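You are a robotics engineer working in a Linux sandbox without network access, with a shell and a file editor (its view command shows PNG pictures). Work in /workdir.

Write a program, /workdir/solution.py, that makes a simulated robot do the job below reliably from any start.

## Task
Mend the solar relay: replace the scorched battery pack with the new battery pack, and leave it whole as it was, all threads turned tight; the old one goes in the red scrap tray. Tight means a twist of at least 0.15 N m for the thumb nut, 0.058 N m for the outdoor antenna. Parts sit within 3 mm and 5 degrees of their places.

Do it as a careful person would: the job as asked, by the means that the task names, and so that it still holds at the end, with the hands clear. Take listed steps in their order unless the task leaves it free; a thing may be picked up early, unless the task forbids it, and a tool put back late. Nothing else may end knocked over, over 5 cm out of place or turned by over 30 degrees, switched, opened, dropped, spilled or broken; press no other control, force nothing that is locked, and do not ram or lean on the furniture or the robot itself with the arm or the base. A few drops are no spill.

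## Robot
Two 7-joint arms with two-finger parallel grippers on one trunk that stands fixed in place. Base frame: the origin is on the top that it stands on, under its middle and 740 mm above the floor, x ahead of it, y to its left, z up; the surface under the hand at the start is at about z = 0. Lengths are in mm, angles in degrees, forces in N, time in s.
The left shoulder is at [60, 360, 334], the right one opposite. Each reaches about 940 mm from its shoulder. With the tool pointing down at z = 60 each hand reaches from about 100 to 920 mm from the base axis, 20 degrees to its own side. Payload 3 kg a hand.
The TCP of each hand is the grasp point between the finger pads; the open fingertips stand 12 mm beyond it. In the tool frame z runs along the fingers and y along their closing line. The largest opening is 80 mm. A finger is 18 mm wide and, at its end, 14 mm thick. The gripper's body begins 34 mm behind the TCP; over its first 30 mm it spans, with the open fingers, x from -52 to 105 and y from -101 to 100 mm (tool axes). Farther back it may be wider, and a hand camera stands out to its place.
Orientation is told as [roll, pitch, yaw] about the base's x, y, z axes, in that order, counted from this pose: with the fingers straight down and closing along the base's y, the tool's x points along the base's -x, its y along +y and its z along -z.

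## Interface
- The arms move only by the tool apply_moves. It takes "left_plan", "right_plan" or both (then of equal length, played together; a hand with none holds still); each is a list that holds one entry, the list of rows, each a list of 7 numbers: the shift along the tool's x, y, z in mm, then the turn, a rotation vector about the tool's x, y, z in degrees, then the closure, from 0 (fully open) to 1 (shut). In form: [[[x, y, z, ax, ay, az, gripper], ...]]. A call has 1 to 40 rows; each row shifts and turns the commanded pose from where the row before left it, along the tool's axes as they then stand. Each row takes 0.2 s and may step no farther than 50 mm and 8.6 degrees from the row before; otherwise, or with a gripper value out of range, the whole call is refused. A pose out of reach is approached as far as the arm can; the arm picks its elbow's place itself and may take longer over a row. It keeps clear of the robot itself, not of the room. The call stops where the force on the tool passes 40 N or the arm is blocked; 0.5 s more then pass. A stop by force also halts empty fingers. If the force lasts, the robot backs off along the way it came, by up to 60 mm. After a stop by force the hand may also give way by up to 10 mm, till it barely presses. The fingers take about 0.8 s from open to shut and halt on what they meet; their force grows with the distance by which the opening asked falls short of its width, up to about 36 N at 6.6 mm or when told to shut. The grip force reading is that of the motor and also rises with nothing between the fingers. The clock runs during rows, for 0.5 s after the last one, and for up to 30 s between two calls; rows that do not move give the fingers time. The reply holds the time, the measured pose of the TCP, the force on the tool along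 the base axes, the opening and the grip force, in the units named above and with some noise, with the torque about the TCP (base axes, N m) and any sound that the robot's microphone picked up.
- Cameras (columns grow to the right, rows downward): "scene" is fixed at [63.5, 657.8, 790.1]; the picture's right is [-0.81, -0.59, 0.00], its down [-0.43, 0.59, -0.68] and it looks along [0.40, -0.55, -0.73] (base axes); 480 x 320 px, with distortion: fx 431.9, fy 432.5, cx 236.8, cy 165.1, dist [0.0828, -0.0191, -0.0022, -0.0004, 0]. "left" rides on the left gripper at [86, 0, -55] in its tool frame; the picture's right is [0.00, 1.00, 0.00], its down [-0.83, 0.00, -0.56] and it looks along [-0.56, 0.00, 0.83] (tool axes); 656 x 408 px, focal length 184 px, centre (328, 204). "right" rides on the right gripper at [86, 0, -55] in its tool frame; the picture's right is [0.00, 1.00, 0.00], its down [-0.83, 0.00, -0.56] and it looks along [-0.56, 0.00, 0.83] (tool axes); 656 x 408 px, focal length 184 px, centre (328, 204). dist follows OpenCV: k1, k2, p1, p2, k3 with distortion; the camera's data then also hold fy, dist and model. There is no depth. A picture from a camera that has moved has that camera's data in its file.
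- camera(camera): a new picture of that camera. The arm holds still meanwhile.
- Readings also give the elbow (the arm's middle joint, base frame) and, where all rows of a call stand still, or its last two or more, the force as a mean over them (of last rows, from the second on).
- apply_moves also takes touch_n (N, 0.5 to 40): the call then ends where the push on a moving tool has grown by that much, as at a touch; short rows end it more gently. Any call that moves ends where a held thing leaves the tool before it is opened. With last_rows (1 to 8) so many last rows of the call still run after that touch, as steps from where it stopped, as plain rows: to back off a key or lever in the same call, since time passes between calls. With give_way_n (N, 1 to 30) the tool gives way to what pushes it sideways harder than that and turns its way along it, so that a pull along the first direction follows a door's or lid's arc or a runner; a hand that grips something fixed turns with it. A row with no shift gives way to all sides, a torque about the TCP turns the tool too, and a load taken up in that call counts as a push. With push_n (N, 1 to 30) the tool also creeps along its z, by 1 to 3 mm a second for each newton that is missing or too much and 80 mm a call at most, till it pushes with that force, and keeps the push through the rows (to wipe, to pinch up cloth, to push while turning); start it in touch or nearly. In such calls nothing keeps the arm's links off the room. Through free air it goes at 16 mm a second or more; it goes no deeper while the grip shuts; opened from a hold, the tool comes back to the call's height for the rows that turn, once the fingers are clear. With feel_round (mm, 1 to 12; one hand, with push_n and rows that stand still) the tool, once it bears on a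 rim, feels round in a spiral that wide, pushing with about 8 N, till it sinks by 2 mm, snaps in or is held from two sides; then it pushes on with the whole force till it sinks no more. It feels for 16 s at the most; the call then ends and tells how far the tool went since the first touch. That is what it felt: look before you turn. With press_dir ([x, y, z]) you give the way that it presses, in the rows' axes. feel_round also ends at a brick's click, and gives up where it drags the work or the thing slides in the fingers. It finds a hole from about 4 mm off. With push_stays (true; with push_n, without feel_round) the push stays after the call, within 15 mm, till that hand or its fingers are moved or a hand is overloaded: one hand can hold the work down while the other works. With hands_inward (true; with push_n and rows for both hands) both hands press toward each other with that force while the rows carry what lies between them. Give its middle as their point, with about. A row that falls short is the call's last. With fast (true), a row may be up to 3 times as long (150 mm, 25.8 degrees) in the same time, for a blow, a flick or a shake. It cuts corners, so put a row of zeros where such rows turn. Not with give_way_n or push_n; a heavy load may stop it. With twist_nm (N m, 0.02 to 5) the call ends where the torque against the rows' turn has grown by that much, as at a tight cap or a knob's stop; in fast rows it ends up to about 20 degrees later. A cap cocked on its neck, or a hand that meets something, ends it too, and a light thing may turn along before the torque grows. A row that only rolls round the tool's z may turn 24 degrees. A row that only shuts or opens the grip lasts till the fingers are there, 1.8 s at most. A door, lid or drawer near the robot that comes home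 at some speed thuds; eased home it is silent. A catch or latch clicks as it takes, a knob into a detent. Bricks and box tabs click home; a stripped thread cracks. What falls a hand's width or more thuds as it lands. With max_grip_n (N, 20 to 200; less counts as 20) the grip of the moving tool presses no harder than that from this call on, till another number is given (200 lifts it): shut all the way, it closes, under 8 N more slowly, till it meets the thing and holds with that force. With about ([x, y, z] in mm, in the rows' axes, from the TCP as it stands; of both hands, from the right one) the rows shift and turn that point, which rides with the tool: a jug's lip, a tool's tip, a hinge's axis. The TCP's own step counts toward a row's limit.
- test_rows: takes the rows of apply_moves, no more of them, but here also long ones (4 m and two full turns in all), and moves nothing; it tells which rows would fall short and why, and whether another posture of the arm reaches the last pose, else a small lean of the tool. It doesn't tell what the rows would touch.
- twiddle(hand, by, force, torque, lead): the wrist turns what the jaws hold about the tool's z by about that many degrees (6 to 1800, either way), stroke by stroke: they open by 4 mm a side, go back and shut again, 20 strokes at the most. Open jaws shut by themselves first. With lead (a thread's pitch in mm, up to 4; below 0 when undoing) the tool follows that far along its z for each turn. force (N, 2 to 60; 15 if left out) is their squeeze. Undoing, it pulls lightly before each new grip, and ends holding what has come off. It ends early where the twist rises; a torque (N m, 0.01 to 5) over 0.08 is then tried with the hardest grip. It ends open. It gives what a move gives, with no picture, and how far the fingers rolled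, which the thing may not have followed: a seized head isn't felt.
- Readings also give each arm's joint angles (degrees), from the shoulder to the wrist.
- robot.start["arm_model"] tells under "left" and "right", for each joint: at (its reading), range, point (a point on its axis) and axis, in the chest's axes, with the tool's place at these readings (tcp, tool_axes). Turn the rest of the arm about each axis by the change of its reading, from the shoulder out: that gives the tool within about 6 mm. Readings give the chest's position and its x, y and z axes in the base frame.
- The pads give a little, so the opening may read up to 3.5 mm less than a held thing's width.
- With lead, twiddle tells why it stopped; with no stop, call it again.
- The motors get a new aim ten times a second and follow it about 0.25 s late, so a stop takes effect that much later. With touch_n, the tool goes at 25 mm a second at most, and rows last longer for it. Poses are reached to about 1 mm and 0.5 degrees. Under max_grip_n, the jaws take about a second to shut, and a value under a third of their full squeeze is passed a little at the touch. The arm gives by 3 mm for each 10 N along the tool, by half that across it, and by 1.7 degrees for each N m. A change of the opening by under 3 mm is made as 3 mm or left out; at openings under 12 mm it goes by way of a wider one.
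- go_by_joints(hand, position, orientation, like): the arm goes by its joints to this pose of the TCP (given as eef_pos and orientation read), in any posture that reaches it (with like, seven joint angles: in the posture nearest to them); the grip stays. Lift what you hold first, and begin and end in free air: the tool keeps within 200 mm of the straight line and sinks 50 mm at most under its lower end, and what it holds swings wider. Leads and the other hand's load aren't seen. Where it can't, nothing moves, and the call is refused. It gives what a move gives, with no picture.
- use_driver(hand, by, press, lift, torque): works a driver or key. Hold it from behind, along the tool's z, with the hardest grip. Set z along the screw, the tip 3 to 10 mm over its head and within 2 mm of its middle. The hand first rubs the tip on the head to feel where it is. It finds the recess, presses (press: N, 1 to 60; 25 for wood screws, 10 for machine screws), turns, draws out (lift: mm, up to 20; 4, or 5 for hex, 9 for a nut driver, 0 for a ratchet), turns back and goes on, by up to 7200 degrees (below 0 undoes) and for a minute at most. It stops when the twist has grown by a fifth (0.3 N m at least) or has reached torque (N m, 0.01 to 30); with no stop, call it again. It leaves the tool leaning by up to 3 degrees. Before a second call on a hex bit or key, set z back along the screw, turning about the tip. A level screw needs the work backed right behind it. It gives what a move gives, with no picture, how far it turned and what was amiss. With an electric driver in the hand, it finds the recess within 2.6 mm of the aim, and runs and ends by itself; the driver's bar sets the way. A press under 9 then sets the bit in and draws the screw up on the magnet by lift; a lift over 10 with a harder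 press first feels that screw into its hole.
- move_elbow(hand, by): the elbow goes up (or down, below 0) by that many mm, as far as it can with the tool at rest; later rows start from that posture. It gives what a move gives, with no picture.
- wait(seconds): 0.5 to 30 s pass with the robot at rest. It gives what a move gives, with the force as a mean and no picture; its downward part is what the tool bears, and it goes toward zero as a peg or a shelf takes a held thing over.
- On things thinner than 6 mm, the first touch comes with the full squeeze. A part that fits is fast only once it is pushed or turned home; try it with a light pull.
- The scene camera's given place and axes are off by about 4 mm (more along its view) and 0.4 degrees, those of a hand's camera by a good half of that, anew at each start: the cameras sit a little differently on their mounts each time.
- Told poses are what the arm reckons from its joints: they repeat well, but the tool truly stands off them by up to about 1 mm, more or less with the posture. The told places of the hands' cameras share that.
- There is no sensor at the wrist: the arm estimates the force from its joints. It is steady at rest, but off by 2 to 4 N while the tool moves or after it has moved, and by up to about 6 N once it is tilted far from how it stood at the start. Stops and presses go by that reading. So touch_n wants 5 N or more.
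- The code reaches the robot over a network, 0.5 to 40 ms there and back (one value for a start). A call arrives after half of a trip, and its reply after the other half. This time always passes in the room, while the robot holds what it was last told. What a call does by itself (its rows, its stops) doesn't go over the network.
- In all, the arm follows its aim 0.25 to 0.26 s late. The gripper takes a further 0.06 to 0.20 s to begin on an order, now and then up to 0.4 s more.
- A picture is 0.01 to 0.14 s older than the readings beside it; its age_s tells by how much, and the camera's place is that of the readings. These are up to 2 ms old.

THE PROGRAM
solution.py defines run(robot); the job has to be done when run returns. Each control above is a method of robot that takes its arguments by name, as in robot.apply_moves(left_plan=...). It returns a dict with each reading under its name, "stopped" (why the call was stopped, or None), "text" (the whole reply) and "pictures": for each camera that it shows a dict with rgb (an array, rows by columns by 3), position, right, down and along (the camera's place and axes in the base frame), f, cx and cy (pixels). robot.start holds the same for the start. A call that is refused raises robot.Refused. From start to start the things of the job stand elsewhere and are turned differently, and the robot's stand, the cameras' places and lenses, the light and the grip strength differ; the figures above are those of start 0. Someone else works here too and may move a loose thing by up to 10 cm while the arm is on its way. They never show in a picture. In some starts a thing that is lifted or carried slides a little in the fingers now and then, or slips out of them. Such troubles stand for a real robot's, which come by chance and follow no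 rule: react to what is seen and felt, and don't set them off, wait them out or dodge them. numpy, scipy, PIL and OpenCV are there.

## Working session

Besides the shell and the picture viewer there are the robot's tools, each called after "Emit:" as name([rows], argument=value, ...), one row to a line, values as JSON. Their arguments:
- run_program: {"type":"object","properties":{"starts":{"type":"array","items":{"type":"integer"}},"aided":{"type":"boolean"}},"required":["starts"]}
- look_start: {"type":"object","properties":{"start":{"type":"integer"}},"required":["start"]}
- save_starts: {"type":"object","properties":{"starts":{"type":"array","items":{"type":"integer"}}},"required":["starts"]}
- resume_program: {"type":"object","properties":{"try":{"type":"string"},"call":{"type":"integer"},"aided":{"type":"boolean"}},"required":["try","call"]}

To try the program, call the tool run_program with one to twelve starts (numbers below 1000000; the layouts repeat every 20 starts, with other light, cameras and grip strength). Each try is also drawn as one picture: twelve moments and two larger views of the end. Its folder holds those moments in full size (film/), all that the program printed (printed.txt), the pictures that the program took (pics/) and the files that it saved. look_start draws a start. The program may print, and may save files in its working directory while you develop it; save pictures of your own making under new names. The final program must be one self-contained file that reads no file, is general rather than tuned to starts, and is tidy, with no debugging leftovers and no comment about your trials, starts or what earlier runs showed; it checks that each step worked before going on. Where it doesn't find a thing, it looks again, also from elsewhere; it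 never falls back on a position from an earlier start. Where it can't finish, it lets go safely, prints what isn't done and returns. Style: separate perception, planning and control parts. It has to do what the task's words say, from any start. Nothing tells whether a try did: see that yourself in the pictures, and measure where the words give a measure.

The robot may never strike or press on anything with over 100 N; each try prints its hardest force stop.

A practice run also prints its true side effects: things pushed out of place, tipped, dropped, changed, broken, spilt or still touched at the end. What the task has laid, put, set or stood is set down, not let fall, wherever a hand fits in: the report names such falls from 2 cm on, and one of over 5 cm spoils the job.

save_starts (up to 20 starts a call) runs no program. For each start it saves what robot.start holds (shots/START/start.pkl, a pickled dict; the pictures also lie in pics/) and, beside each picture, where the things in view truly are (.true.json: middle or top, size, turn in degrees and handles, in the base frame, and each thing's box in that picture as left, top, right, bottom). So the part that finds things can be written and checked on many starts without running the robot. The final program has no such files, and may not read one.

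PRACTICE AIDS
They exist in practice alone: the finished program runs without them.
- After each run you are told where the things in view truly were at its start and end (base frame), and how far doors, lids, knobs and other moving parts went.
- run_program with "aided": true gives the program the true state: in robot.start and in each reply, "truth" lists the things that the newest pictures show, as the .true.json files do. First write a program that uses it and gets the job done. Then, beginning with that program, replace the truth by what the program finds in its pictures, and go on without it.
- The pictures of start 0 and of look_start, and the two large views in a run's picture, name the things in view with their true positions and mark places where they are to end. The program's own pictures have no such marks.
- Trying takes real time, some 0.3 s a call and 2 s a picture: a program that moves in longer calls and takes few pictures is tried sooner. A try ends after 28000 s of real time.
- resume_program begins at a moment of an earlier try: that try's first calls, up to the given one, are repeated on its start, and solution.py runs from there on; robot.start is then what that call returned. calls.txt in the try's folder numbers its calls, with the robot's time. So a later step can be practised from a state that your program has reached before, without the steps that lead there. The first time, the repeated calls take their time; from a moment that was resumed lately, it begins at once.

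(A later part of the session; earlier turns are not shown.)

View /workdir/pics/m.png

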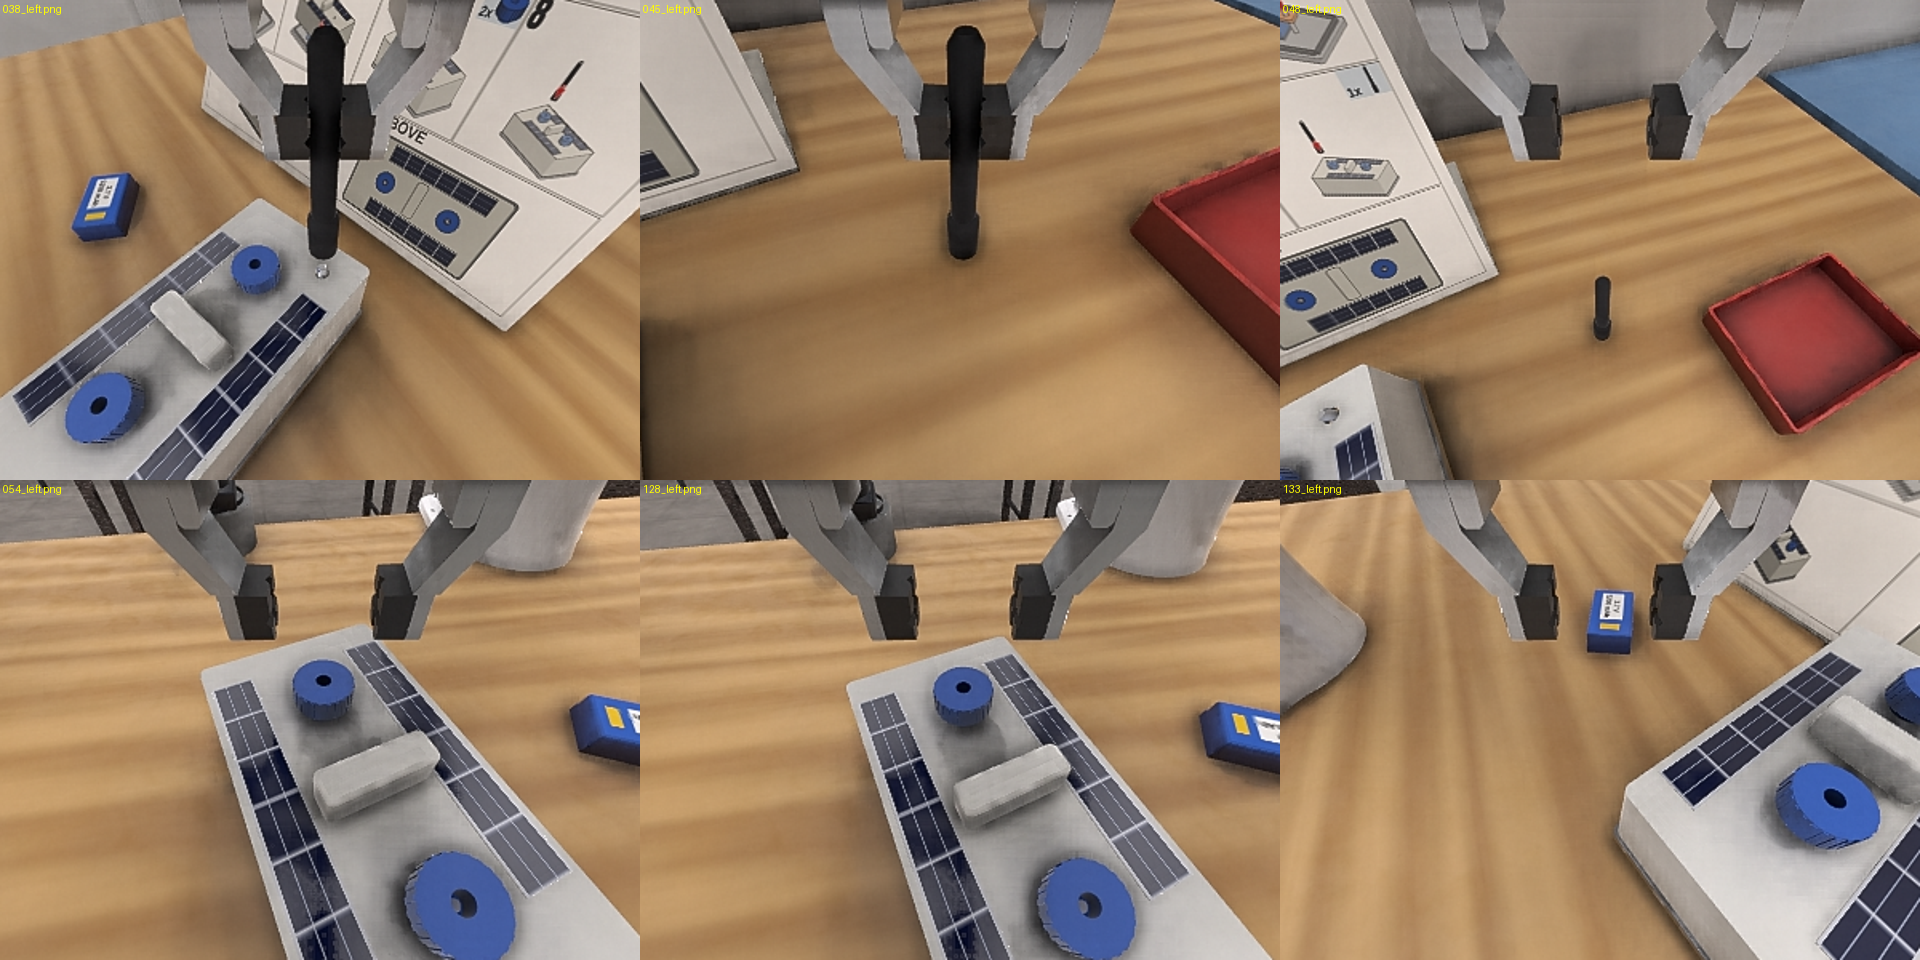

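```bash
cd /workdir; cat > dev/base.py <<'EOF'
import math
import numpy as np
import cv2
from scipy.spatial.transform import Rotation as Rot

R_DOWN = np.diag([-1.0, 1.0, -1.0])
def rpy_to_R(rpy):
    return Rot.from_euler('xyz', rpy, degrees=True).as_matrix() @ R_DOWN
LOG = open('log.txt','w')
def log(*a):
    print(*a, file=LOG); LOG.flush()

class Arm:
    def __init__(s, robot, h, g=None):
        s.r = robot; s.h = h; s.last = robot.start
        s.g = min(1,max(0,1-s.last[h+'_grip_width']/80)) if g is None else g
        s.sync()
    def get(s,k): return s.last[s.h+'_'+k]
    def sync(s):
        s.p = np.array(s.get('eef_pos'), float); o = s.get('orientation'); s.R = rpy_to_R(o)
        sg = 1 if s.h=='left' else -1
        az = math.degrees(math.atan2(s.p[1]-360*sg, s.p[0]-60))
        guess = az + sg*s.get('joint angles')[6]
        s.yaw = o[2] + 360*round((guess-o[2])/360)
    def show(s, tag=''):
        l = s.last; h=s.h
        extra=[x[:150] for x in l['text'].split('\n') if not x.startswith(('clock','left_','right_','chest','left joints','right joints'))]
        log(tag, l['clock'], l[h+'_eef_pos'], l[h+'_orientation'], 'F', l.get(h+'_mean force',l[h+'_contact_force']), 'Tz', l[h+'_wrist_torque'][2], 'w', l[h+'_grip_width'], l[h+'_gripper_force'], 'J7', l[h+'_joint angles'][6], *extra)
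    def run(s, rows, tag='mv', **kw):
        for i in range(0, len(rows), 40):
            s.last = s.r.apply_moves(**{s.h+'_plan': [rows[i:i+40]]}, **kw)
            s.show(tag)
            if s.last['stopped'] or 'push_n' in kw or 'give_way_n' in kw: s.sync(); break
        return s.last
    def rows(s, q, yaw, step=45, turn=8):
        q = np.array(q, float); rows=[]
        pure = np.linalg.norm(q-s.p)<3 and turn>8
        n = max(1, math.ceil(np.linalg.norm(q-s.p)/step), math.ceil(abs(yaw-s.yaw)/turn))
        p0, y0 = s.p, s.yaw
        for i in range(1,n+1):
            p = p0+(q-p0)*i/n; R = rpy_to_R([0,0,y0+(yaw-y0)*i/n])
            rv = Rot.from_matrix(s.R.T@R).as_rotvec(degrees=True)
            rows.append([*map(float, s.R.T@(p-s.p)), *map(float,rv), s.g])
            s.p, s.R = p, R
        s.yaw = yaw
        return rows
    def go(s, q, yaw=None, step=45, still=0, **kw):
        return s.run(s.rows(q, s.yaw if yaw is None else yaw, step)+s.still(still), 'go', **kw)
    def still(s,n): return [[0,0,0,0,0,0,s.g]]*n
    def z(s, z, step=45, **kw):
        return s.go([s.p[0],s.p[1],z], step=step, **kw)
    def roll(s, deg, dz=0, step=24, still=0, **kw):
        n = math.ceil(abs(deg)/step)
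        s.yaw -= deg; s.R = s.R@Rot.from_rotvec([0,0,deg],degrees=True).as_matrix(); s.p = s.p+s.R[:,2]*dz
        return s.run([[0,0,dz/n,0,0,deg/n,s.g]]*n+s.still(still), 'roll', **kw)
    def grip(s, w, **kw):
        s.g = float(min(1,max(0,1-w/80)))
        return s.run(s.still(1), 'grip', **kw)
    def fz(s): return s.last.get(s.h+'_mean force', s.get('contact_force'))[2]
    def pic(s, c=None, only=None):
        c = c or s.h
        r = s.r.camera(camera=c)
        for t in r.get('truth', []):
            if only is not None and 'centre' in t and t['name'] not in ('leaflet','red scrap tray') and (only=='all' or any(o in t['name'] for o in only)):
                log('     T', t['name'], t['centre'], t['size'], t['yaw'], t['tilt'], t['foot_top_z'])
        s.truth = r.get('truth', [])
        return r['pictures'][c]
    def find(s, name, near=None):
        c=[t for t in s.truth if name in t['name'] and 'centre' in t]
        if near is not None: c.sort(key=lambda t: np.hypot(t['centre'][0]-near[0], t['centre'][1]-near[1]))
        return c[0]
EOF
cat > dev/e5.py <<'EOF'
def unscrew(a,y0,n,fast):
    for k in range(n):
        a.grip(0, max_grip_n=30)
        if fast: a.roll(-270, -0.75, step=fast, fast=True, still=2)
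        else: a.roll(-270, -0.75, still=2)
        f0=a.fz(); z=a.p[2]
        if k>=chk:
            a.z(z+2.5, still=3)
            f1=a.fz()
            a.pic(only=['nut'])
            if abs(f1-f0)<2.5: break
            a.z(z)
        a.grip(32)
        if fast: a.roll(270, step=fast, fast=True)
        else: a.roll(270)
    a.z(a.p[2]+30, step=10); a.pic(only=['nut'])
def run(robot):
    global chk
    a = Arm(robot,'left')
    a.go([330.8,74.5,87],-200)
    chk=0
    unscrew(a,-200,6,45)
    a.go([250,200,125], 0)
    a.z(24)
    a.z(10, step=2, touch_n=5); a.pic(only=['nut'])
    a.grip(32)
    a.z(125)
    a.go([416,96.5,125],-190); a.pic(only='all')
    a.z(82,step=20)
    chk=6
    unscrew(a,-190,12,68)
    a.go([290,220,125], 0)
    a.z(24)
    a.z(10, step=2, touch_n=5); a.pic(only=['nut'])
    a.grip(32)
    a.z(130)
    a.go([373,86,130],-76); a.pic(only='all')
EOF
cat dev/base.py dev/e5.py > solution.py
```

```text
(no output)
```

Emit:
resume_program(try="006_start0", call=105, aided=true)

```text
start 0: the program crashed; ended at 216 s after 3 calls; force stops 0; side effects: re nut is still touched; picture: runs/007_start0/film.png
truly, at the start (base frame, mm): relay base middle [373.0, 83.0, 38.0], turned -167.0 degrees; solar cover middle [373.0, 83.0, 47.0], turned -167.0 degrees; new battery pack middle [346.0, 286.0, 10.0], turned -117.0 degrees; thumb nut middle [416.0, 93.0, 75.0], turned -167.0 degrees; thumb nut middle [330.0, 73.0, 75.0], turned -167.0 degrees; outdoor antenna middle [447.0, 74.0, 115.0], turned -167.0 degrees; red scrap tray top [397.0, -251.0, 4.0], turned -86.0 degrees; leaflet middle [614.0, 207.0, 133.0], turned -82.0 degrees; red scrap tray middle [397.0, -251.0, 12.0], turned -86.0 degrees
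truly, at the end (base frame, mm): relay base middle [374.0, 86.0, 38.0], turned -166.0 degrees; solar cover middle [374.0, 86.0, 47.0], turned -166.0 degrees; new battery pack middle [346.0, 286.0, 10.0], turned -117.0 degrees; thumb nut middle [416.0, 97.0, 75.0], turned -166.0 degrees; thumb nut middle [331.0, 75.0, 80.0], turned -54.0 degrees; outdoor antenna middle [461.0, -90.0, 48.0], turned -105.0 degrees; red scrap tray top [397.0, -251.0, 4.0], turned -86.0 degrees; leaflet middle [614.0, 207.0, 133.0], turned -82.0 degrees; red scrap tray middle [397.0, -251.0, 12.0], turned -86.0 degrees
Traceback (most recent call last):
  File "solution.py", line 93, in run
    unscrew(a,-200,6,45)
    ~~~~~~~^^^^^^^^^^^^^
  File "solution.py", line 75, in unscrew
    if fast: a.roll(-270, -0.75, step=fast, fast=True, still=2)
             ~~~~~~^^^^^^^^^^^^^^^^^^^^^^^^^^^^^^^^^^^^^^^^^^^^
  File "solution.py", line 55, in roll
    return s.run([[0,0,dz/n,0,0,deg/n,s.g]]*n+s.still(still), 'roll', **kw)
           ~~~~~^^^^^^^^^^^^^^^^^^^^^^^^^^^^^^^^^^^^^^^^^^^^^^^^^^^^^^^^^^^
  File "solution.py", line 31, in run
    s.last = s.r.apply_moves(**{s.h+'_plan': [rows[i:i+40]]}, **kw)
             ~~~~~~~~~~~~~~~^^^^^^^^^^^^^^^^^^^^^^^^^^^^^^^^^^^^^^^
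Refused: row 1 steps farther than a row can; nothing moved
```

```bash
cd /workdir; cut -c1-200 runs/007*/log.txt; ls runs/007*/pics/*.png | xargs -n1 basename | tr '\n' ' '
```

```text
go 215.0 [330.8, 75.3, 87.1] [0.0, 0.1, 160.5] F [-0.8, -1.5, 1.1] Tz 0.1 w 31.9 0.0 J7 -142.3
grip 216.1 [330.7, 75.0, 87.2] [0.0, 0.1, 160.5] F [-0.86, -2.12, 1.67] Tz 0.09 w 24.4 27.6 J7 -142.3ls: cannot access 'runs/007*/pics/*.png': No such file or directory
basename: missing operand
Try 'basename --help' for more information.
```

```bash
cd /workdir; sed -i 's/unscrew(a,-200,6,45)/unscrew(a,-200,6,0)/; s/unscrew(a,-190,12,68)/unscrew(a,-190,12,0)/' dev/e5.py; cat dev/base.py dev/e5.py > solution.py
```

```text
(no output)
```

Emit:
resume_program(try="006_start0", call=105, aided=true)

```text
start 0: the program ran to its end; ended at 303 s after 54 calls; force stops 3, the hardest at 45 N; side effects: none; picture: runs/008_start0/film.png
truly, at the start (base frame, mm): relay base middle [373.0, 83.0, 38.0], turned -167.0 degrees; solar cover middle [373.0, 83.0, 47.0], turned -167.0 degrees; new battery pack middle [346.0, 286.0, 10.0], turned -117.0 degrees; thumb nut middle [416.0, 93.0, 75.0], turned -167.0 degrees; thumb nut middle [330.0, 73.0, 75.0], turned -167.0 degrees; outdoor antenna middle [447.0, 74.0, 115.0], turned -167.0 degrees; red scrap tray top [397.0, -251.0, 4.0], turned -86.0 degrees; leaflet middle [614.0, 207.0, 133.0], turned -82.0 degrees; red scrap tray middle [397.0, -251.0, 12.0], turned -86.0 degrees
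truly, at the end (base frame, mm): relay base middle [374.0, 86.0, 38.0], turned -166.0 degrees; solar cover middle [374.0, 86.0, 47.0], turned -166.0 degrees; new battery pack middle [346.0, 286.0, 10.0], turned -117.0 degrees; thumb nut middle [416.0, 97.0, 75.0], turned -166.0 degrees; thumb nut middle [257.0, 188.0, 8.0], turned 151.0 degrees; outdoor antenna middle [461.0, -90.0, 48.0], turned -105.0 degrees; red scrap tray top [397.0, -251.0, 4.0], turned -86.0 degrees; leaflet middle [614.0, 207.0, 133.0], turned -82.0 degrees; red scrap tray middle [397.0, -251.0, 12.0], turned -86.0 degrees
```

```bash
cd /workdir; cut -c1-200 runs/008*/log.txt | grep -v -e ^grip; ls runs/008*/pics/*.png | xargs -n1 basename | tr '\n' ' '; tail -2 runs/008*/calls.txt
```

```text
go 215.0 [330.8, 75.3, 87.0] [0.0, 0.1, 160.5] F [-0.7, -1.6, 1.1] Tz 0.1 w 31.9 0.0 J7 -142.3
roll 219.4 [330.8, 75.1, 88.8] [0.4, 0.0, 70.6] F [0.13, -1.25, -0.78] Tz -0.06 w 24.4 27.8 J7 117.3
go 220.8 [330.5, 75.1, 90.8] [0.4, 0.0, 70.5] F [-0.57, -1.72, -0.55] Tz -0.09 w 24.4 28.7 J7 117.2
     T thumb nut [416.0, 97.0, 75.0] [25.0, 25.0, 16.0] -166.0 0 [67.0, 83.0]
     T thumb nut [331.0, 75.0, 84.0] [25.0, 25.0, 16.0] -145.0 0 [76.0, 92.0]
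go 221.9 [330.5, 75.1, 121.2] [0.4, 0.0, 70.5] F [-0.8, -0.8, -2.6] Tz -0.14 w 24.4 28.0 J7 116.7
     T thumb nut [416.0, 97.0, 75.0] [25.0, 25.0, 16.0] -166.0 0 [67.0, 83.0]
     T thumb nut [331.0, 76.0, 114.0] [25.0, 25.0, 16.0] -145.0 0 [106.0, 122.0]
go 225.6 [256.6, 189.3, 125.1] [0.4, 0.1, 7.3] F [-0.1, -2.6, -1.2] Tz -0.19 w 24.4 28.0 J7 -0.8 left hand out of reach, approached as far as the arm can: row 9 (row 9: joint 4 at its end (1 is at the
go 226.9 [254.7, 189.3, 30.0] [-1.8, -0.5, 6.5] F [0.3, 0.4, -1.2] Tz -0.02 w 24.4 28.4 J7 -10.6 stops so far: 1, the hardest at 45 N stopped in row 3 (left hand): the force on the tool passed its lim
go 227.8 [256.2, 188.5, 32.6] [-0.2, 0.1, 6.7] F [-1.3, -2.3, -0.8] Tz -0.06 w 24.4 28.1 J7 -9.2 stops so far: 2, the hardest at 45 N stopped in row 2 (left hand): the force on the tool passed its lim
     T thumb nut [416.0, 97.0, 75.0] [25.0, 25.0, 16.0] -166.0 0 [67.0, 83.0]
     T thumb nut [257.0, 189.0, 26.0] [25.0, 25.0, 16.0] 151.0 0 [17.0, 34.0]
go 229.8 [255.6, 189.0, 124.7] [-0.2, 0.0, 6.7] F [0.7, -1.3, -0.2] Tz -0.04 w 32.5 0.1 J7 -1.8 stops so far: 2, the hardest at 45 N
go 232.2 [308.2, 159.2, 124.4] [-0.1, 0.0, -56.9] F [-1.1, -0.8, 0.4] Tz -0.12 w 32.5 0.0 J7 -69.8 left hand out of reach, approached as far as the arm can: row 9 (row 9: the arm would meet the robot'
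     T relay base [374.0, 86.0, 38.0] [184.0, 100.0, 76.0] -166.0 0 [0.0, 76.0]
     T solar cover [374.0, 86.0, 47.0] [180.0, 96.0, 75.0] -166.0 0 [10.0, 85.0]
     T new battery pack [346.0, 286.0, 10.0] [68.0, 38.0, 20.0] -117.0 0 [0.0, 20.0]
     T thumb nut [416.0, 97.0, 75.0] [25.0, 25.0, 16.0] -166.0 0 [67.0, 83.0]
     T thumb nut [257.0, 188.0, 8.0] [25.0, 25.0, 16.0] 151.0 0 [0.0, 16.0]
     T outdoor antenna [461.0, -90.0, 48.0] [15.0, 15.0, 96.0] -105.0 0 [0.0, 96.0]
go 233.6 [308.2, 159.0, 81.5] [-0.1, 0.0, -56.8] F [0.3, -0.4, 1.2] Tz -0.1 w 32.5 0.0 J7 -71.7 stops so far: 2, the hardest at 45 N
roll 237.5 [307.9, 159.3, 82.4] [-0.1, -0.1, 133.2] F [-1.0, -1.6, -0.8] Tz -0.04 w 0.0 27.5 J7 118.5 left hand out of reach, approached as far as the arm can: row 9 (row 9: joint 7 at its end (1 is a
roll 241.3 [307.9, 158.5, 82.4] [-0.2, 0.1, -137.4] F [-0.5, -1.5, -1.9] Tz -0.06 w 31.9 0.1 J7 -150.9 stops so far: 2, the hardest at 45 N
roll 246.2 [308.1, 159.1, 83.6] [-0.3, -0.2, 133.4] F [-0.53, -0.58, -1.0] Tz -0.09 w 0.0 0.1 J7 118.9 stops so far: 2, the hardest at 45 N
roll 250.3 [307.9, 159.0, 84.1] [0.0, 0.0, -137.0] F [-1.1, -2.5, 0.0] Tz -0.08 w 31.9 0.0 J7 -150.6 stops so far: 2, the hardest at 45 N
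roll 255.1 [307.1, 159.1, 85.0] [0.0, -0.2, 133.3] F [-0.44, -1.71, -0.7] Tz -0.1 w 0.0 0.0 J7 118.8 stops so far: 2, the hardest at 45 N
roll 259.2 [308.1, 158.9, 84.5] [0.0, -0.1, -137.5] F [-0.6, -1.5, -1.2] Tz 0.0 w 31.9 0.1 J7 -151.1 stops so far: 2, the hardest at 45 N
roll 264.0 [307.6, 159.0, 86.3] [0.2, -0.1, 133.0] F [-0.47, -0.87, -0.88] Tz -0.07 w 0.0 27.9 J7 118.5 stops so far: 2, the hardest at 45 N
roll 268.0 [308.2, 158.5, 86.3] [-0.1, 0.0, -137.2] F [0.2, -1.7, 0.9] Tz -0.16 w 31.9 0.1 J7 -150.4 stops so far: 2, the hardest at 45 N
roll 272.9 [307.9, 159.4, 87.6] [-0.2, -0.2, 133.0] F [-1.13, -1.43, -1.24] Tz 0.05 w 0.0 0.0 J7 118.7 stops so far: 2, the hardest at 45 N
roll 276.9 [308.6, 159.1, 87.5] [-0.1, -0.1, -137.0] F [-0.9, -1.7, 0.1] Tz 0.15 w 31.9 0.1 J7 -150.2 stops so far: 2, the hardest at 45 N
roll 282.1 [307.8, 158.9, 88.3] [-0.1, 0.1, 133.2] F [0.22, -1.56, -1.43] Tz 0.01 w 0.0 23.3 J7 118.8 stops so far: 2, the hardest at 45 N
roll 286.1 [308.0, 158.6, 88.9] [-0.1, 0.0, -137.2] F [-0.9, -0.6, -2.3] Tz 0.06 w 31.9 0.1 J7 -149.8 stops so far: 2, the hardest at 45 N
roll 291.2 [308.0, 158.9, 89.4] [-0.2, 0.0, 132.6] F [-0.58, -0.96, -0.49] Tz -0.04 w 0.0 0.0 J7 118.5 stops so far: 2, the hardest at 45 N
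go 292.5 [307.9, 159.1, 92.3] [-0.2, 0.0, 132.6] F [0.07, -0.68, -0.3] Tz -0.06 w 0.0 0.0 J7 118.7 stops so far: 2, the hardest at 45 N
     T thumb nut [416.0, 97.0, 75.0] [25.0, 25.0, 16.0] -166.0 0 [67.0, 83.0]
     T thumb nut [257.0, 188.0, 8.0] [25.0, 25.0, 16.0] 151.0 0 [0.0, 16.0]
go 293.2 [308.0, 159.2, 93.5] [-0.3, 0.0, 132.6] F [-0.2, -0.8, -0.2] Tz -0.07 w 0.0 0.0 J7 118.7 left hand out of reach, approached as far as the arm can: row 1 (row 1: the arm would meet the robot's
     T thumb nut [416.0, 97.0, 75.0] [25.0, 25.0, 16.0] -166.0 0 [67.0, 83.0]
     T thumb nut [257.0, 188.0, 8.0] [25.0, 25.0, 16.0] 151.0 0 [0.0, 16.0]
go 295.1 [191.6, 140.9, 96.2] [0.0, 0.1, 79.0] F [0.4, 0.0, -0.6] Tz -0.17 w 0.0 0.1 J7 86.9 left hand out of reach, approached as far as the arm can: row 7 (row 7: joint 4 at its end (1 is at the sho
go 296.3 [193.0, 140.4, 32.1] [-0.1, 0.1, 79.2] F [-0.3, -0.5, 0.3] Tz -0.13 w 0.0 0.0 J7 81.1 stops so far: 3, the hardest at 45 N stopped in row 3 (left hand): the force on the tool passed its limit
go 297.2 [193.4, 140.3, 32.2] [-0.1, 0.1, 79.2] F [-0.8, -1.5, 1.4] Tz -0.11 w 0.0 0.0 J7 81.0 stops so far: 3, the hardest at 45 N stopped in row 2 (left hand): the force on the tool changed by as mu
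     T thumb nut [416.0, 97.0, 75.0] [25.0, 25.0, 16.0] -166.0 0 [67.0, 83.0]
     T thumb nut [257.0, 188.0, 8.0] [25.0, 25.0, 16.0] 151.0 0 [0.0, 16.0]
go 299.8 [193.0, 139.4, 129.9] [0.2, -0.3, 79.2] F [0.6, -1.4, -3.7] Tz -0.01 w 31.9 0.1 J7 88.2 stops so far: 3, the hardest at 45 N
go 302.7 [295.6, 108.2, 129.2] [0.3, 0.3, -10.1] F [-0.7, -0.1, -3.0] Tz -0.07 w 31.9 0.1 J7 -15.3 left hand out of reach, approached as far as the arm can: row 12 (row 12: the arm would meet the robo
     T relay base [374.0, 86.0, 38.0] [184.0, 100.0, 76.0] -166.0 0 [0.0, 76.0]
     T solar cover [374.0, 86.0, 47.0] [180.0, 96.0, 75.0] -166.0 0 [10.0, 85.0]
     T new battery pack [346.0, 286.0, 10.0] [68.0, 38.0, 20.0] -117.0 0 [0.0, 20.0]
     T thumb nut [416.0, 97.0, 75.0] [25.0, 25.0, 16.0] -166.0 0 [67.0, 83.0]
     T thumb nut [257.0, 188.0, 8.0] [25.0, 25.0, 16.0] 151.0 0 [0.0, 16.0]
     T outdoor antenna [461.0, -90.0, 48.0] [15.0, 15.0, 96.0] -105.0 0 [0.0, 96.0]
134_left.png 136_left.png 141_left.png 145_left.png 178_left.png 181_left.png 185_left.png 189_left.png 158 302.7 s apply_moves
159 302.7 s camera
```

```bash
cd /workdir; cat > dev/e6.py <<'EOF'
def goR(a, q, R):
    q=np.array(q,float); rows=[]; p,R0=a.p,a.R
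    rv=Rot.from_matrix(R0.T@R).as_rotvec(degrees=True)
    n=max(1,math.ceil(np.linalg.norm(q-p)/45),math.ceil(np.linalg.norm(rv)/8))
    dR=Rot.from_rotvec(rv/n,degrees=True).as_matrix()
    for i in range(n):
        rows.append([*map(float,R0.T@(q-p)/n),*map(float,rv/n),a.g]); R0=R0@dR
    a.p,a.R=q,R
    a.run(rows)
def run(robot):
    L = Arm(robot,'left'); R = Arm(robot,'right')
    R.go([400,-300,330],0)
    L.go([430,130,300],0)
    Q=rpy_to_R([0,-56,90])
    cam=np.array([390,-190,355.])
    goR(R, cam-Q@np.array([86,0,-55.]), Q)
    R.pic()
    L.go([390,80,300],0); L.grip(20); R.pic()
    L.go([390,80,300],-90); R.pic()
    L.go([390,80,300],-180); R.pic()
    L.go([400,330,330],-130); L.grip(80); L.pic()
    goR(R,[400,-200,300],rpy_to_R([0,0,90])); R.yaw=90
    R.go([330,-100,260],170); R.pic()
    R.go([330,50,260],200); R.pic()
    R.go([250,-50,200],180); R.pic()
EOF
cat dev/base.py dev/e6.py > solution.py
```

```text
(no output)
```

Emit:
run_program(starts=[0], aided=true)

```text
start 0: the program ran to its end; ended at 26 s after 21 calls; force stops 0; side effects: none; picture: runs/009_start0/film.png
truly, at the start (base frame, mm): relay base middle [373.0, 83.0, 38.0], turned -167.0 degrees; solar cover middle [373.0, 83.0, 47.0], turned -167.0 degrees; new battery pack middle [346.0, 286.0, 10.0], turned -117.0 degrees; thumb nut middle [416.0, 93.0, 75.0], turned -167.0 degrees; thumb nut middle [330.0, 73.0, 75.0], turned -167.0 degrees; outdoor antenna middle [447.0, 74.0, 115.0], turned -167.0 degrees; red scrap tray top [397.0, -251.0, 4.0], turned -86.0 degrees; leaflet middle [614.0, 207.0, 133.0], turned -82.0 degrees; red scrap tray middle [397.0, -251.0, 12.0], turned -86.0 degrees
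truly, at the end (base frame, mm): relay base middle [373.0, 83.0, 38.0], turned -167.0 degrees; solar cover middle [373.0, 83.0, 47.0], turned -167.0 degrees; new battery pack middle [346.0, 286.0, 10.0], turned -117.0 degrees; thumb nut middle [416.0, 93.0, 75.0], turned -167.0 degrees; thumb nut middle [330.0, 73.0, 75.0], turned -167.0 degrees; outdoor antenna middle [447.0, 74.0, 115.0], turned -167.0 degrees; red scrap tray top [397.0, -251.0, 4.0], turned -86.0 degrees; red scrap tray middle [397.0, -251.0, 12.0], turned -86.0 degrees; leaflet middle [614.0, 207.0, 133.0], turned -82.0 degrees
```

```bash
cd /workdir; cut -c1-250 runs/009*/log.txt; python3 dev/mont.py 009 -s 1.3
```

```text
go 1.7 [399.7, -300.0, 330.0] [0.2, 0.0, 0.0] F [-0.4, 0.3, 1.1] Tz -0.02 w 80.0 0.0 J7 11.6
go 3.6 [429.3, 130.4, 300.3] [0.2, 0.0, 0.1] F [-0.7, 0.5, -0.3] Tz -0.07 w 80.0 0.0 J7 25.4
mv 6.7 [390.3, -96.3, 394.7] [-0.1, -55.9, 90.2] F [-0.2, 1.6, 3.5] Tz -0.13 w 80.0 0.0 J7 -74.8
go 7.7 [389.4, 79.8, 299.9] [0.1, -0.1, 0.0] F [0.4, 1.0, -1.5] Tz -0.03 w 80.0 0.0 J7 32.0
grip 9.0 [389.4, 79.8, 299.9] [0.1, -0.1, 0.0] F [0.6, 0.49, -1.38] Tz -0.08 w 20.3 0.2 J7 31.9
go 11.9 [389.3, 79.8, 299.9] [0.0, 0.0, -90.1] F [0.2, -1.5, -0.4] Tz -0.1 w 20.3 0.0 J7 -54.0
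go 14.9 [389.6, 80.3, 299.9] [0.0, 0.1, 179.7] F [-1.5, -0.5, -0.4] Tz -0.08 w 20.3 0.0 J7 -140.6
go 16.8 [399.5, 330.8, 330.5] [0.2, -0.2, -129.9] F [-0.4, -2.9, -0.7] Tz -0.07 w 20.3 0.0 J7 -120.3
grip 18.1 [399.4, 330.6, 330.1] [0.1, 0.0, -130.1] F [-0.5, -2.24, -0.26] Tz -0.04 w 79.8 0.1 J7 -120.4
mv 20.2 [400.8, -201.1, 299.6] [0.0, -0.1, 89.8] F [-3.1, 1.3, 3.6] Tz 0.01 w 80.0 0.0 J7 -54.1
go 22.8 [330.2, -99.9, 260.4] [0.1, 0.1, 170.3] F [-1.4, -0.6, -0.3] Tz -0.02 w 80.0 0.0 J7 -113.5
go 24.9 [331.0, 49.2, 260.1] [0.2, -0.2, -160.1] F [-1.0, -0.8, 2.7] Tz -0.01 w 80.0 0.1 J7 -141.1
go 26.3 [250.7, -51.4, 200.1] [-0.1, 0.1, -179.9] F [-1.0, 0.8, 0.5] Tz -0.04 w 80.0 0.1 J7 -111.3
```

View /workdir/pics/m.png

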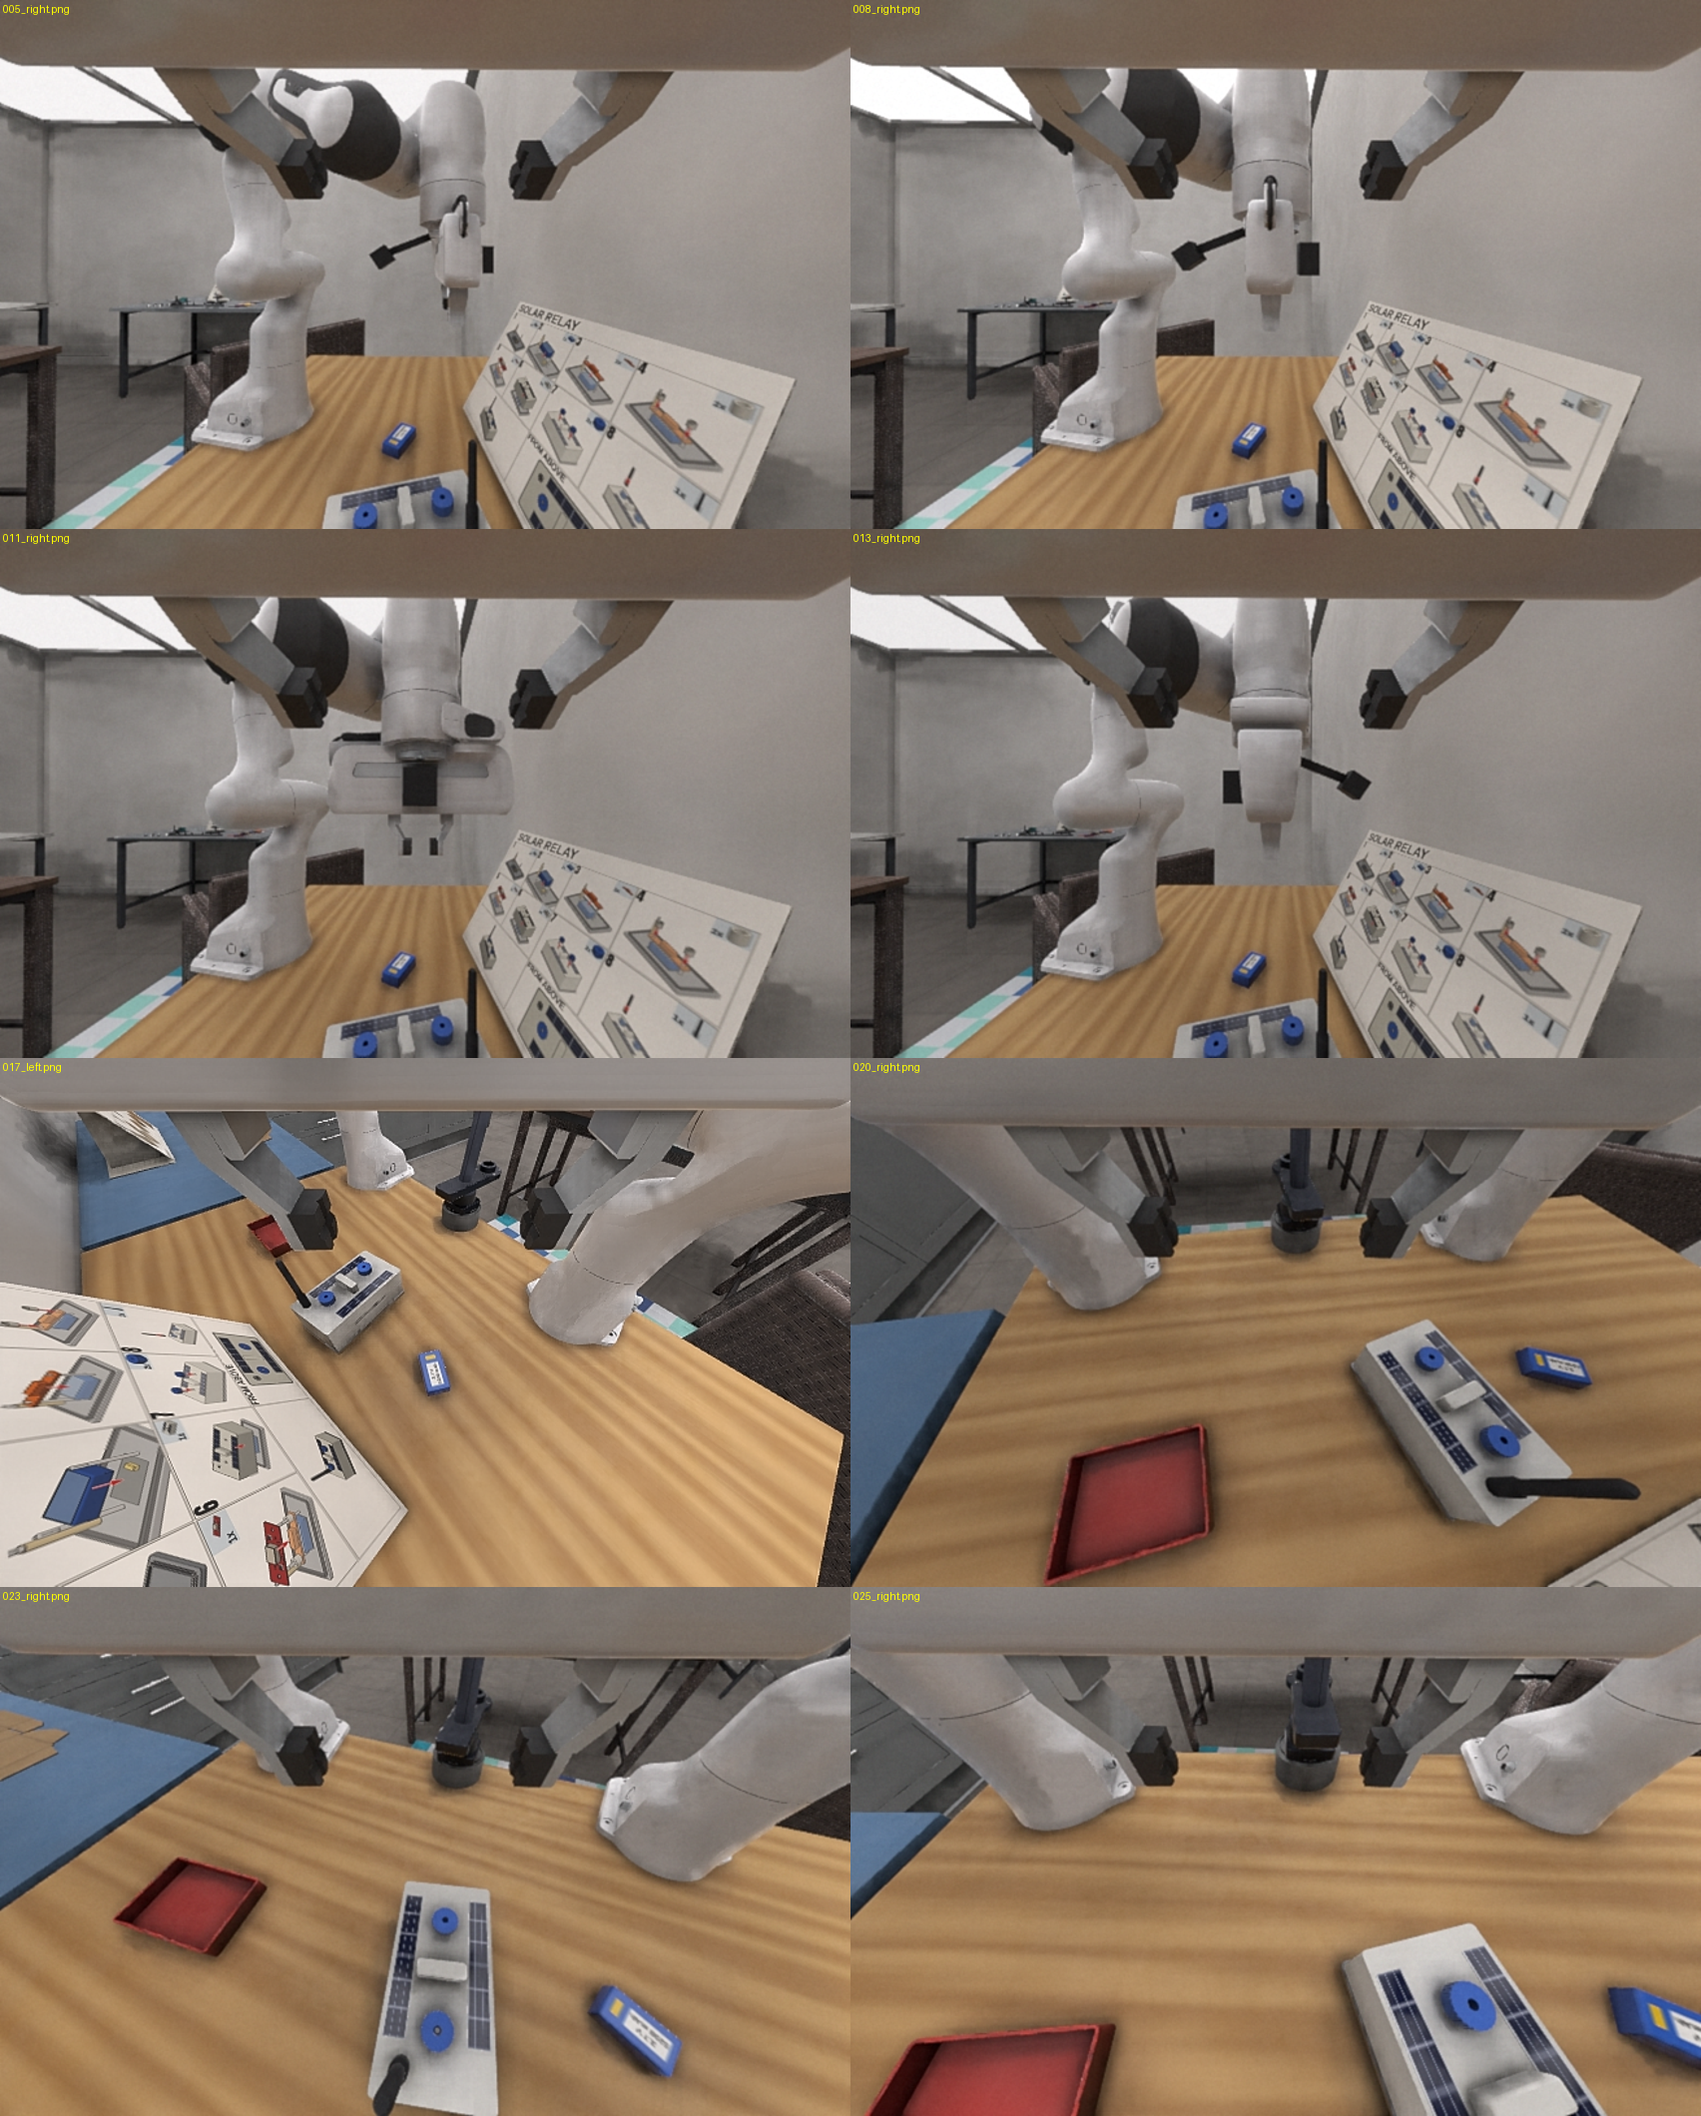

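```bash
cd /workdir; cat > dev/e7.py <<'EOF'
def frame(a):
    t=a.find('relay base'); c=np.array(t['centre'][:2]); y=t['yaw']
    n=[np.array(t['centre'][:2]) for t in a.truth if t['name']=='thumb nut' and abs(t['centre'][2]-75)<2]
    cs,sn=math.cos(math.radians(y)),math.sin(math.radians(y))
    return (lambda x,yy,z: np.array([c[0]+x*cs-yy*sn,c[1]+x*sn+yy*cs,z])), y
def az(p): return math.degrees(math.atan2(p[1]+360,p[0]-60))
def stroke(a,deg,wopen,pitch,back=True,**kw):
    n=math.ceil(abs(deg)/24); dz=pitch*deg/360; go=1-wopen/80
    rows=[[0,0,0,0,0,0,1]]+[[0,0,dz/n,0,0,deg/n,1]]*n
    a.p=a.p+a.R[:,2]*dz
    if back:
        rows+=[[0,0,0,0,0,0,go]]+[[0,0,0,0,0,-deg/n,go]]*n; a.g=go
    else:
        a.g=1; a.yaw-=deg; a.R=a.R@Rot.from_rotvec([0,0,deg],degrees=True).as_matrix(); rows+=a.still(2)
    a.run(rows,'stroke',**kw)
def unscrew(a,p,w,nfree,name):
    y0=az(p)-100
    a.go([p[0],p[1],p[2]+45],y0); a.grip(w); a.pic(only=[name]); a.z(p[2],step=15,touch_n=8)
    for k in range(nfree): stroke(a,-290,w,1.0,max_grip_n=30)
    a.pic(only=[name])
    a.grip(0)
    for k in range(10):
        a.roll(-58,-0.16,still=2); f0=a.fz(); z=a.p[2]
        a.z(z+2,still=2); f1=a.fz()
        if abs(f1-f0)<2.2: log('free after',nfree*290+58*(k+1)); break
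        a.z(z)
        if k==4: a.grip(w); a.roll(290); a.grip(0)
    a.pic(only=[name]); a.z(a.p[2]+30,step=15); a.pic(only=[name])
def park(a,xy,yaw,z,w,zup,name):
    a.go([*xy,a.p[2]],yaw); a.z(z+8); a.z(z-6,step=2,touch_n=5); a.pic(only=[name]); a.grip(w); a.z(zup)
def run(robot):
    L = Arm(robot,'left'); a = Arm(robot,'right')
    L.go([280,670,380],50)
    a.go([400,0,300],20); a.pic(only='all'); F,y=frame(a)
    unscrew(a,F(-70,26,138),19,3,'antenna')
    park(a,(540,-130),30,71,30,140,'antenna')
    a.go([420,0,160],20); a.pic(only='all'); F,y=frame(a)
    unscrew(a,F(44,0,82),32,6,'nut')
    park(a,(240,-60),60,15,33,130,'nut')
    a.go([400,30,160],20); a.pic(only='all'); F,y=frame(a)
    unscrew(a,F(-44,0,82),32,6,'nut')
    park(a,(200,-60),60,15,33,130,'nut')
    a.go([373,83,150],103); a.pic(only='all'); F,y=frame(a)
    a.go(F(0,0,130),y+270); a.grip(30); a.pic(); a.z(82,step=15,touch_n=8); a.grip(0,max_grip_n=200); a.pic(); a.z(110,step=7,still=2); a.pic(only='all'); a.z(165,step=15,still=2); a.pic(only='all')
EOF
cat dev/base.py dev/e7.py > solution.py
```

```text
(no output)
```

Emit:
run_program(starts=[0], aided=true)

```text
start 0: the program ran to its end; ended at 252 s after 142 calls; force stops 0; side effects: re cover is still touched; picture: runs/010_start0/film.png
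truly, at the start (base frame, mm): relay base middle [373.0, 83.0, 38.0], turned -167.0 degrees; solar cover middle [373.0, 83.0, 47.0], turned -167.0 degrees; new battery pack middle [346.0, 286.0, 10.0], turned -117.0 degrees; thumb nut middle [416.0, 93.0, 75.0], turned -167.0 degrees; thumb nut middle [330.0, 73.0, 75.0], turned -167.0 degrees; outdoor antenna middle [447.0, 74.0, 115.0], turned -167.0 degrees; red scrap tray top [397.0, -251.0, 4.0], turned -86.0 degrees; leaflet middle [614.0, 207.0, 133.0], turned -82.0 degrees; red scrap tray middle [397.0, -251.0, 12.0], turned -86.0 degrees
truly, at the end (base frame, mm): relay base middle [374.0, 85.0, 38.0], turned -165.0 degrees; battery clamp middle [374.0, 85.0, 38.0], turned -165.0 degrees; radio board middle [374.0, 85.0, 54.0], turned -165.0 degrees; solar cover middle [374.0, 85.0, 131.0], turned -165.0 degrees; new battery pack middle [346.0, 286.0, 10.0], turned -117.0 degrees; thumb nut middle [199.0, -59.0, 8.0], turned 170.0 degrees; thumb nut middle [240.0, -58.0, 8.0], turned 148.0 degrees; outdoor antenna middle [539.0, -130.0, 48.0], turned 65.0 degrees; scorched battery pack middle [374.0, 85.0, 20.0], turned -165.0 degrees; leaflet middle [614.0, 207.0, 133.0], turned -82.0 degrees
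```

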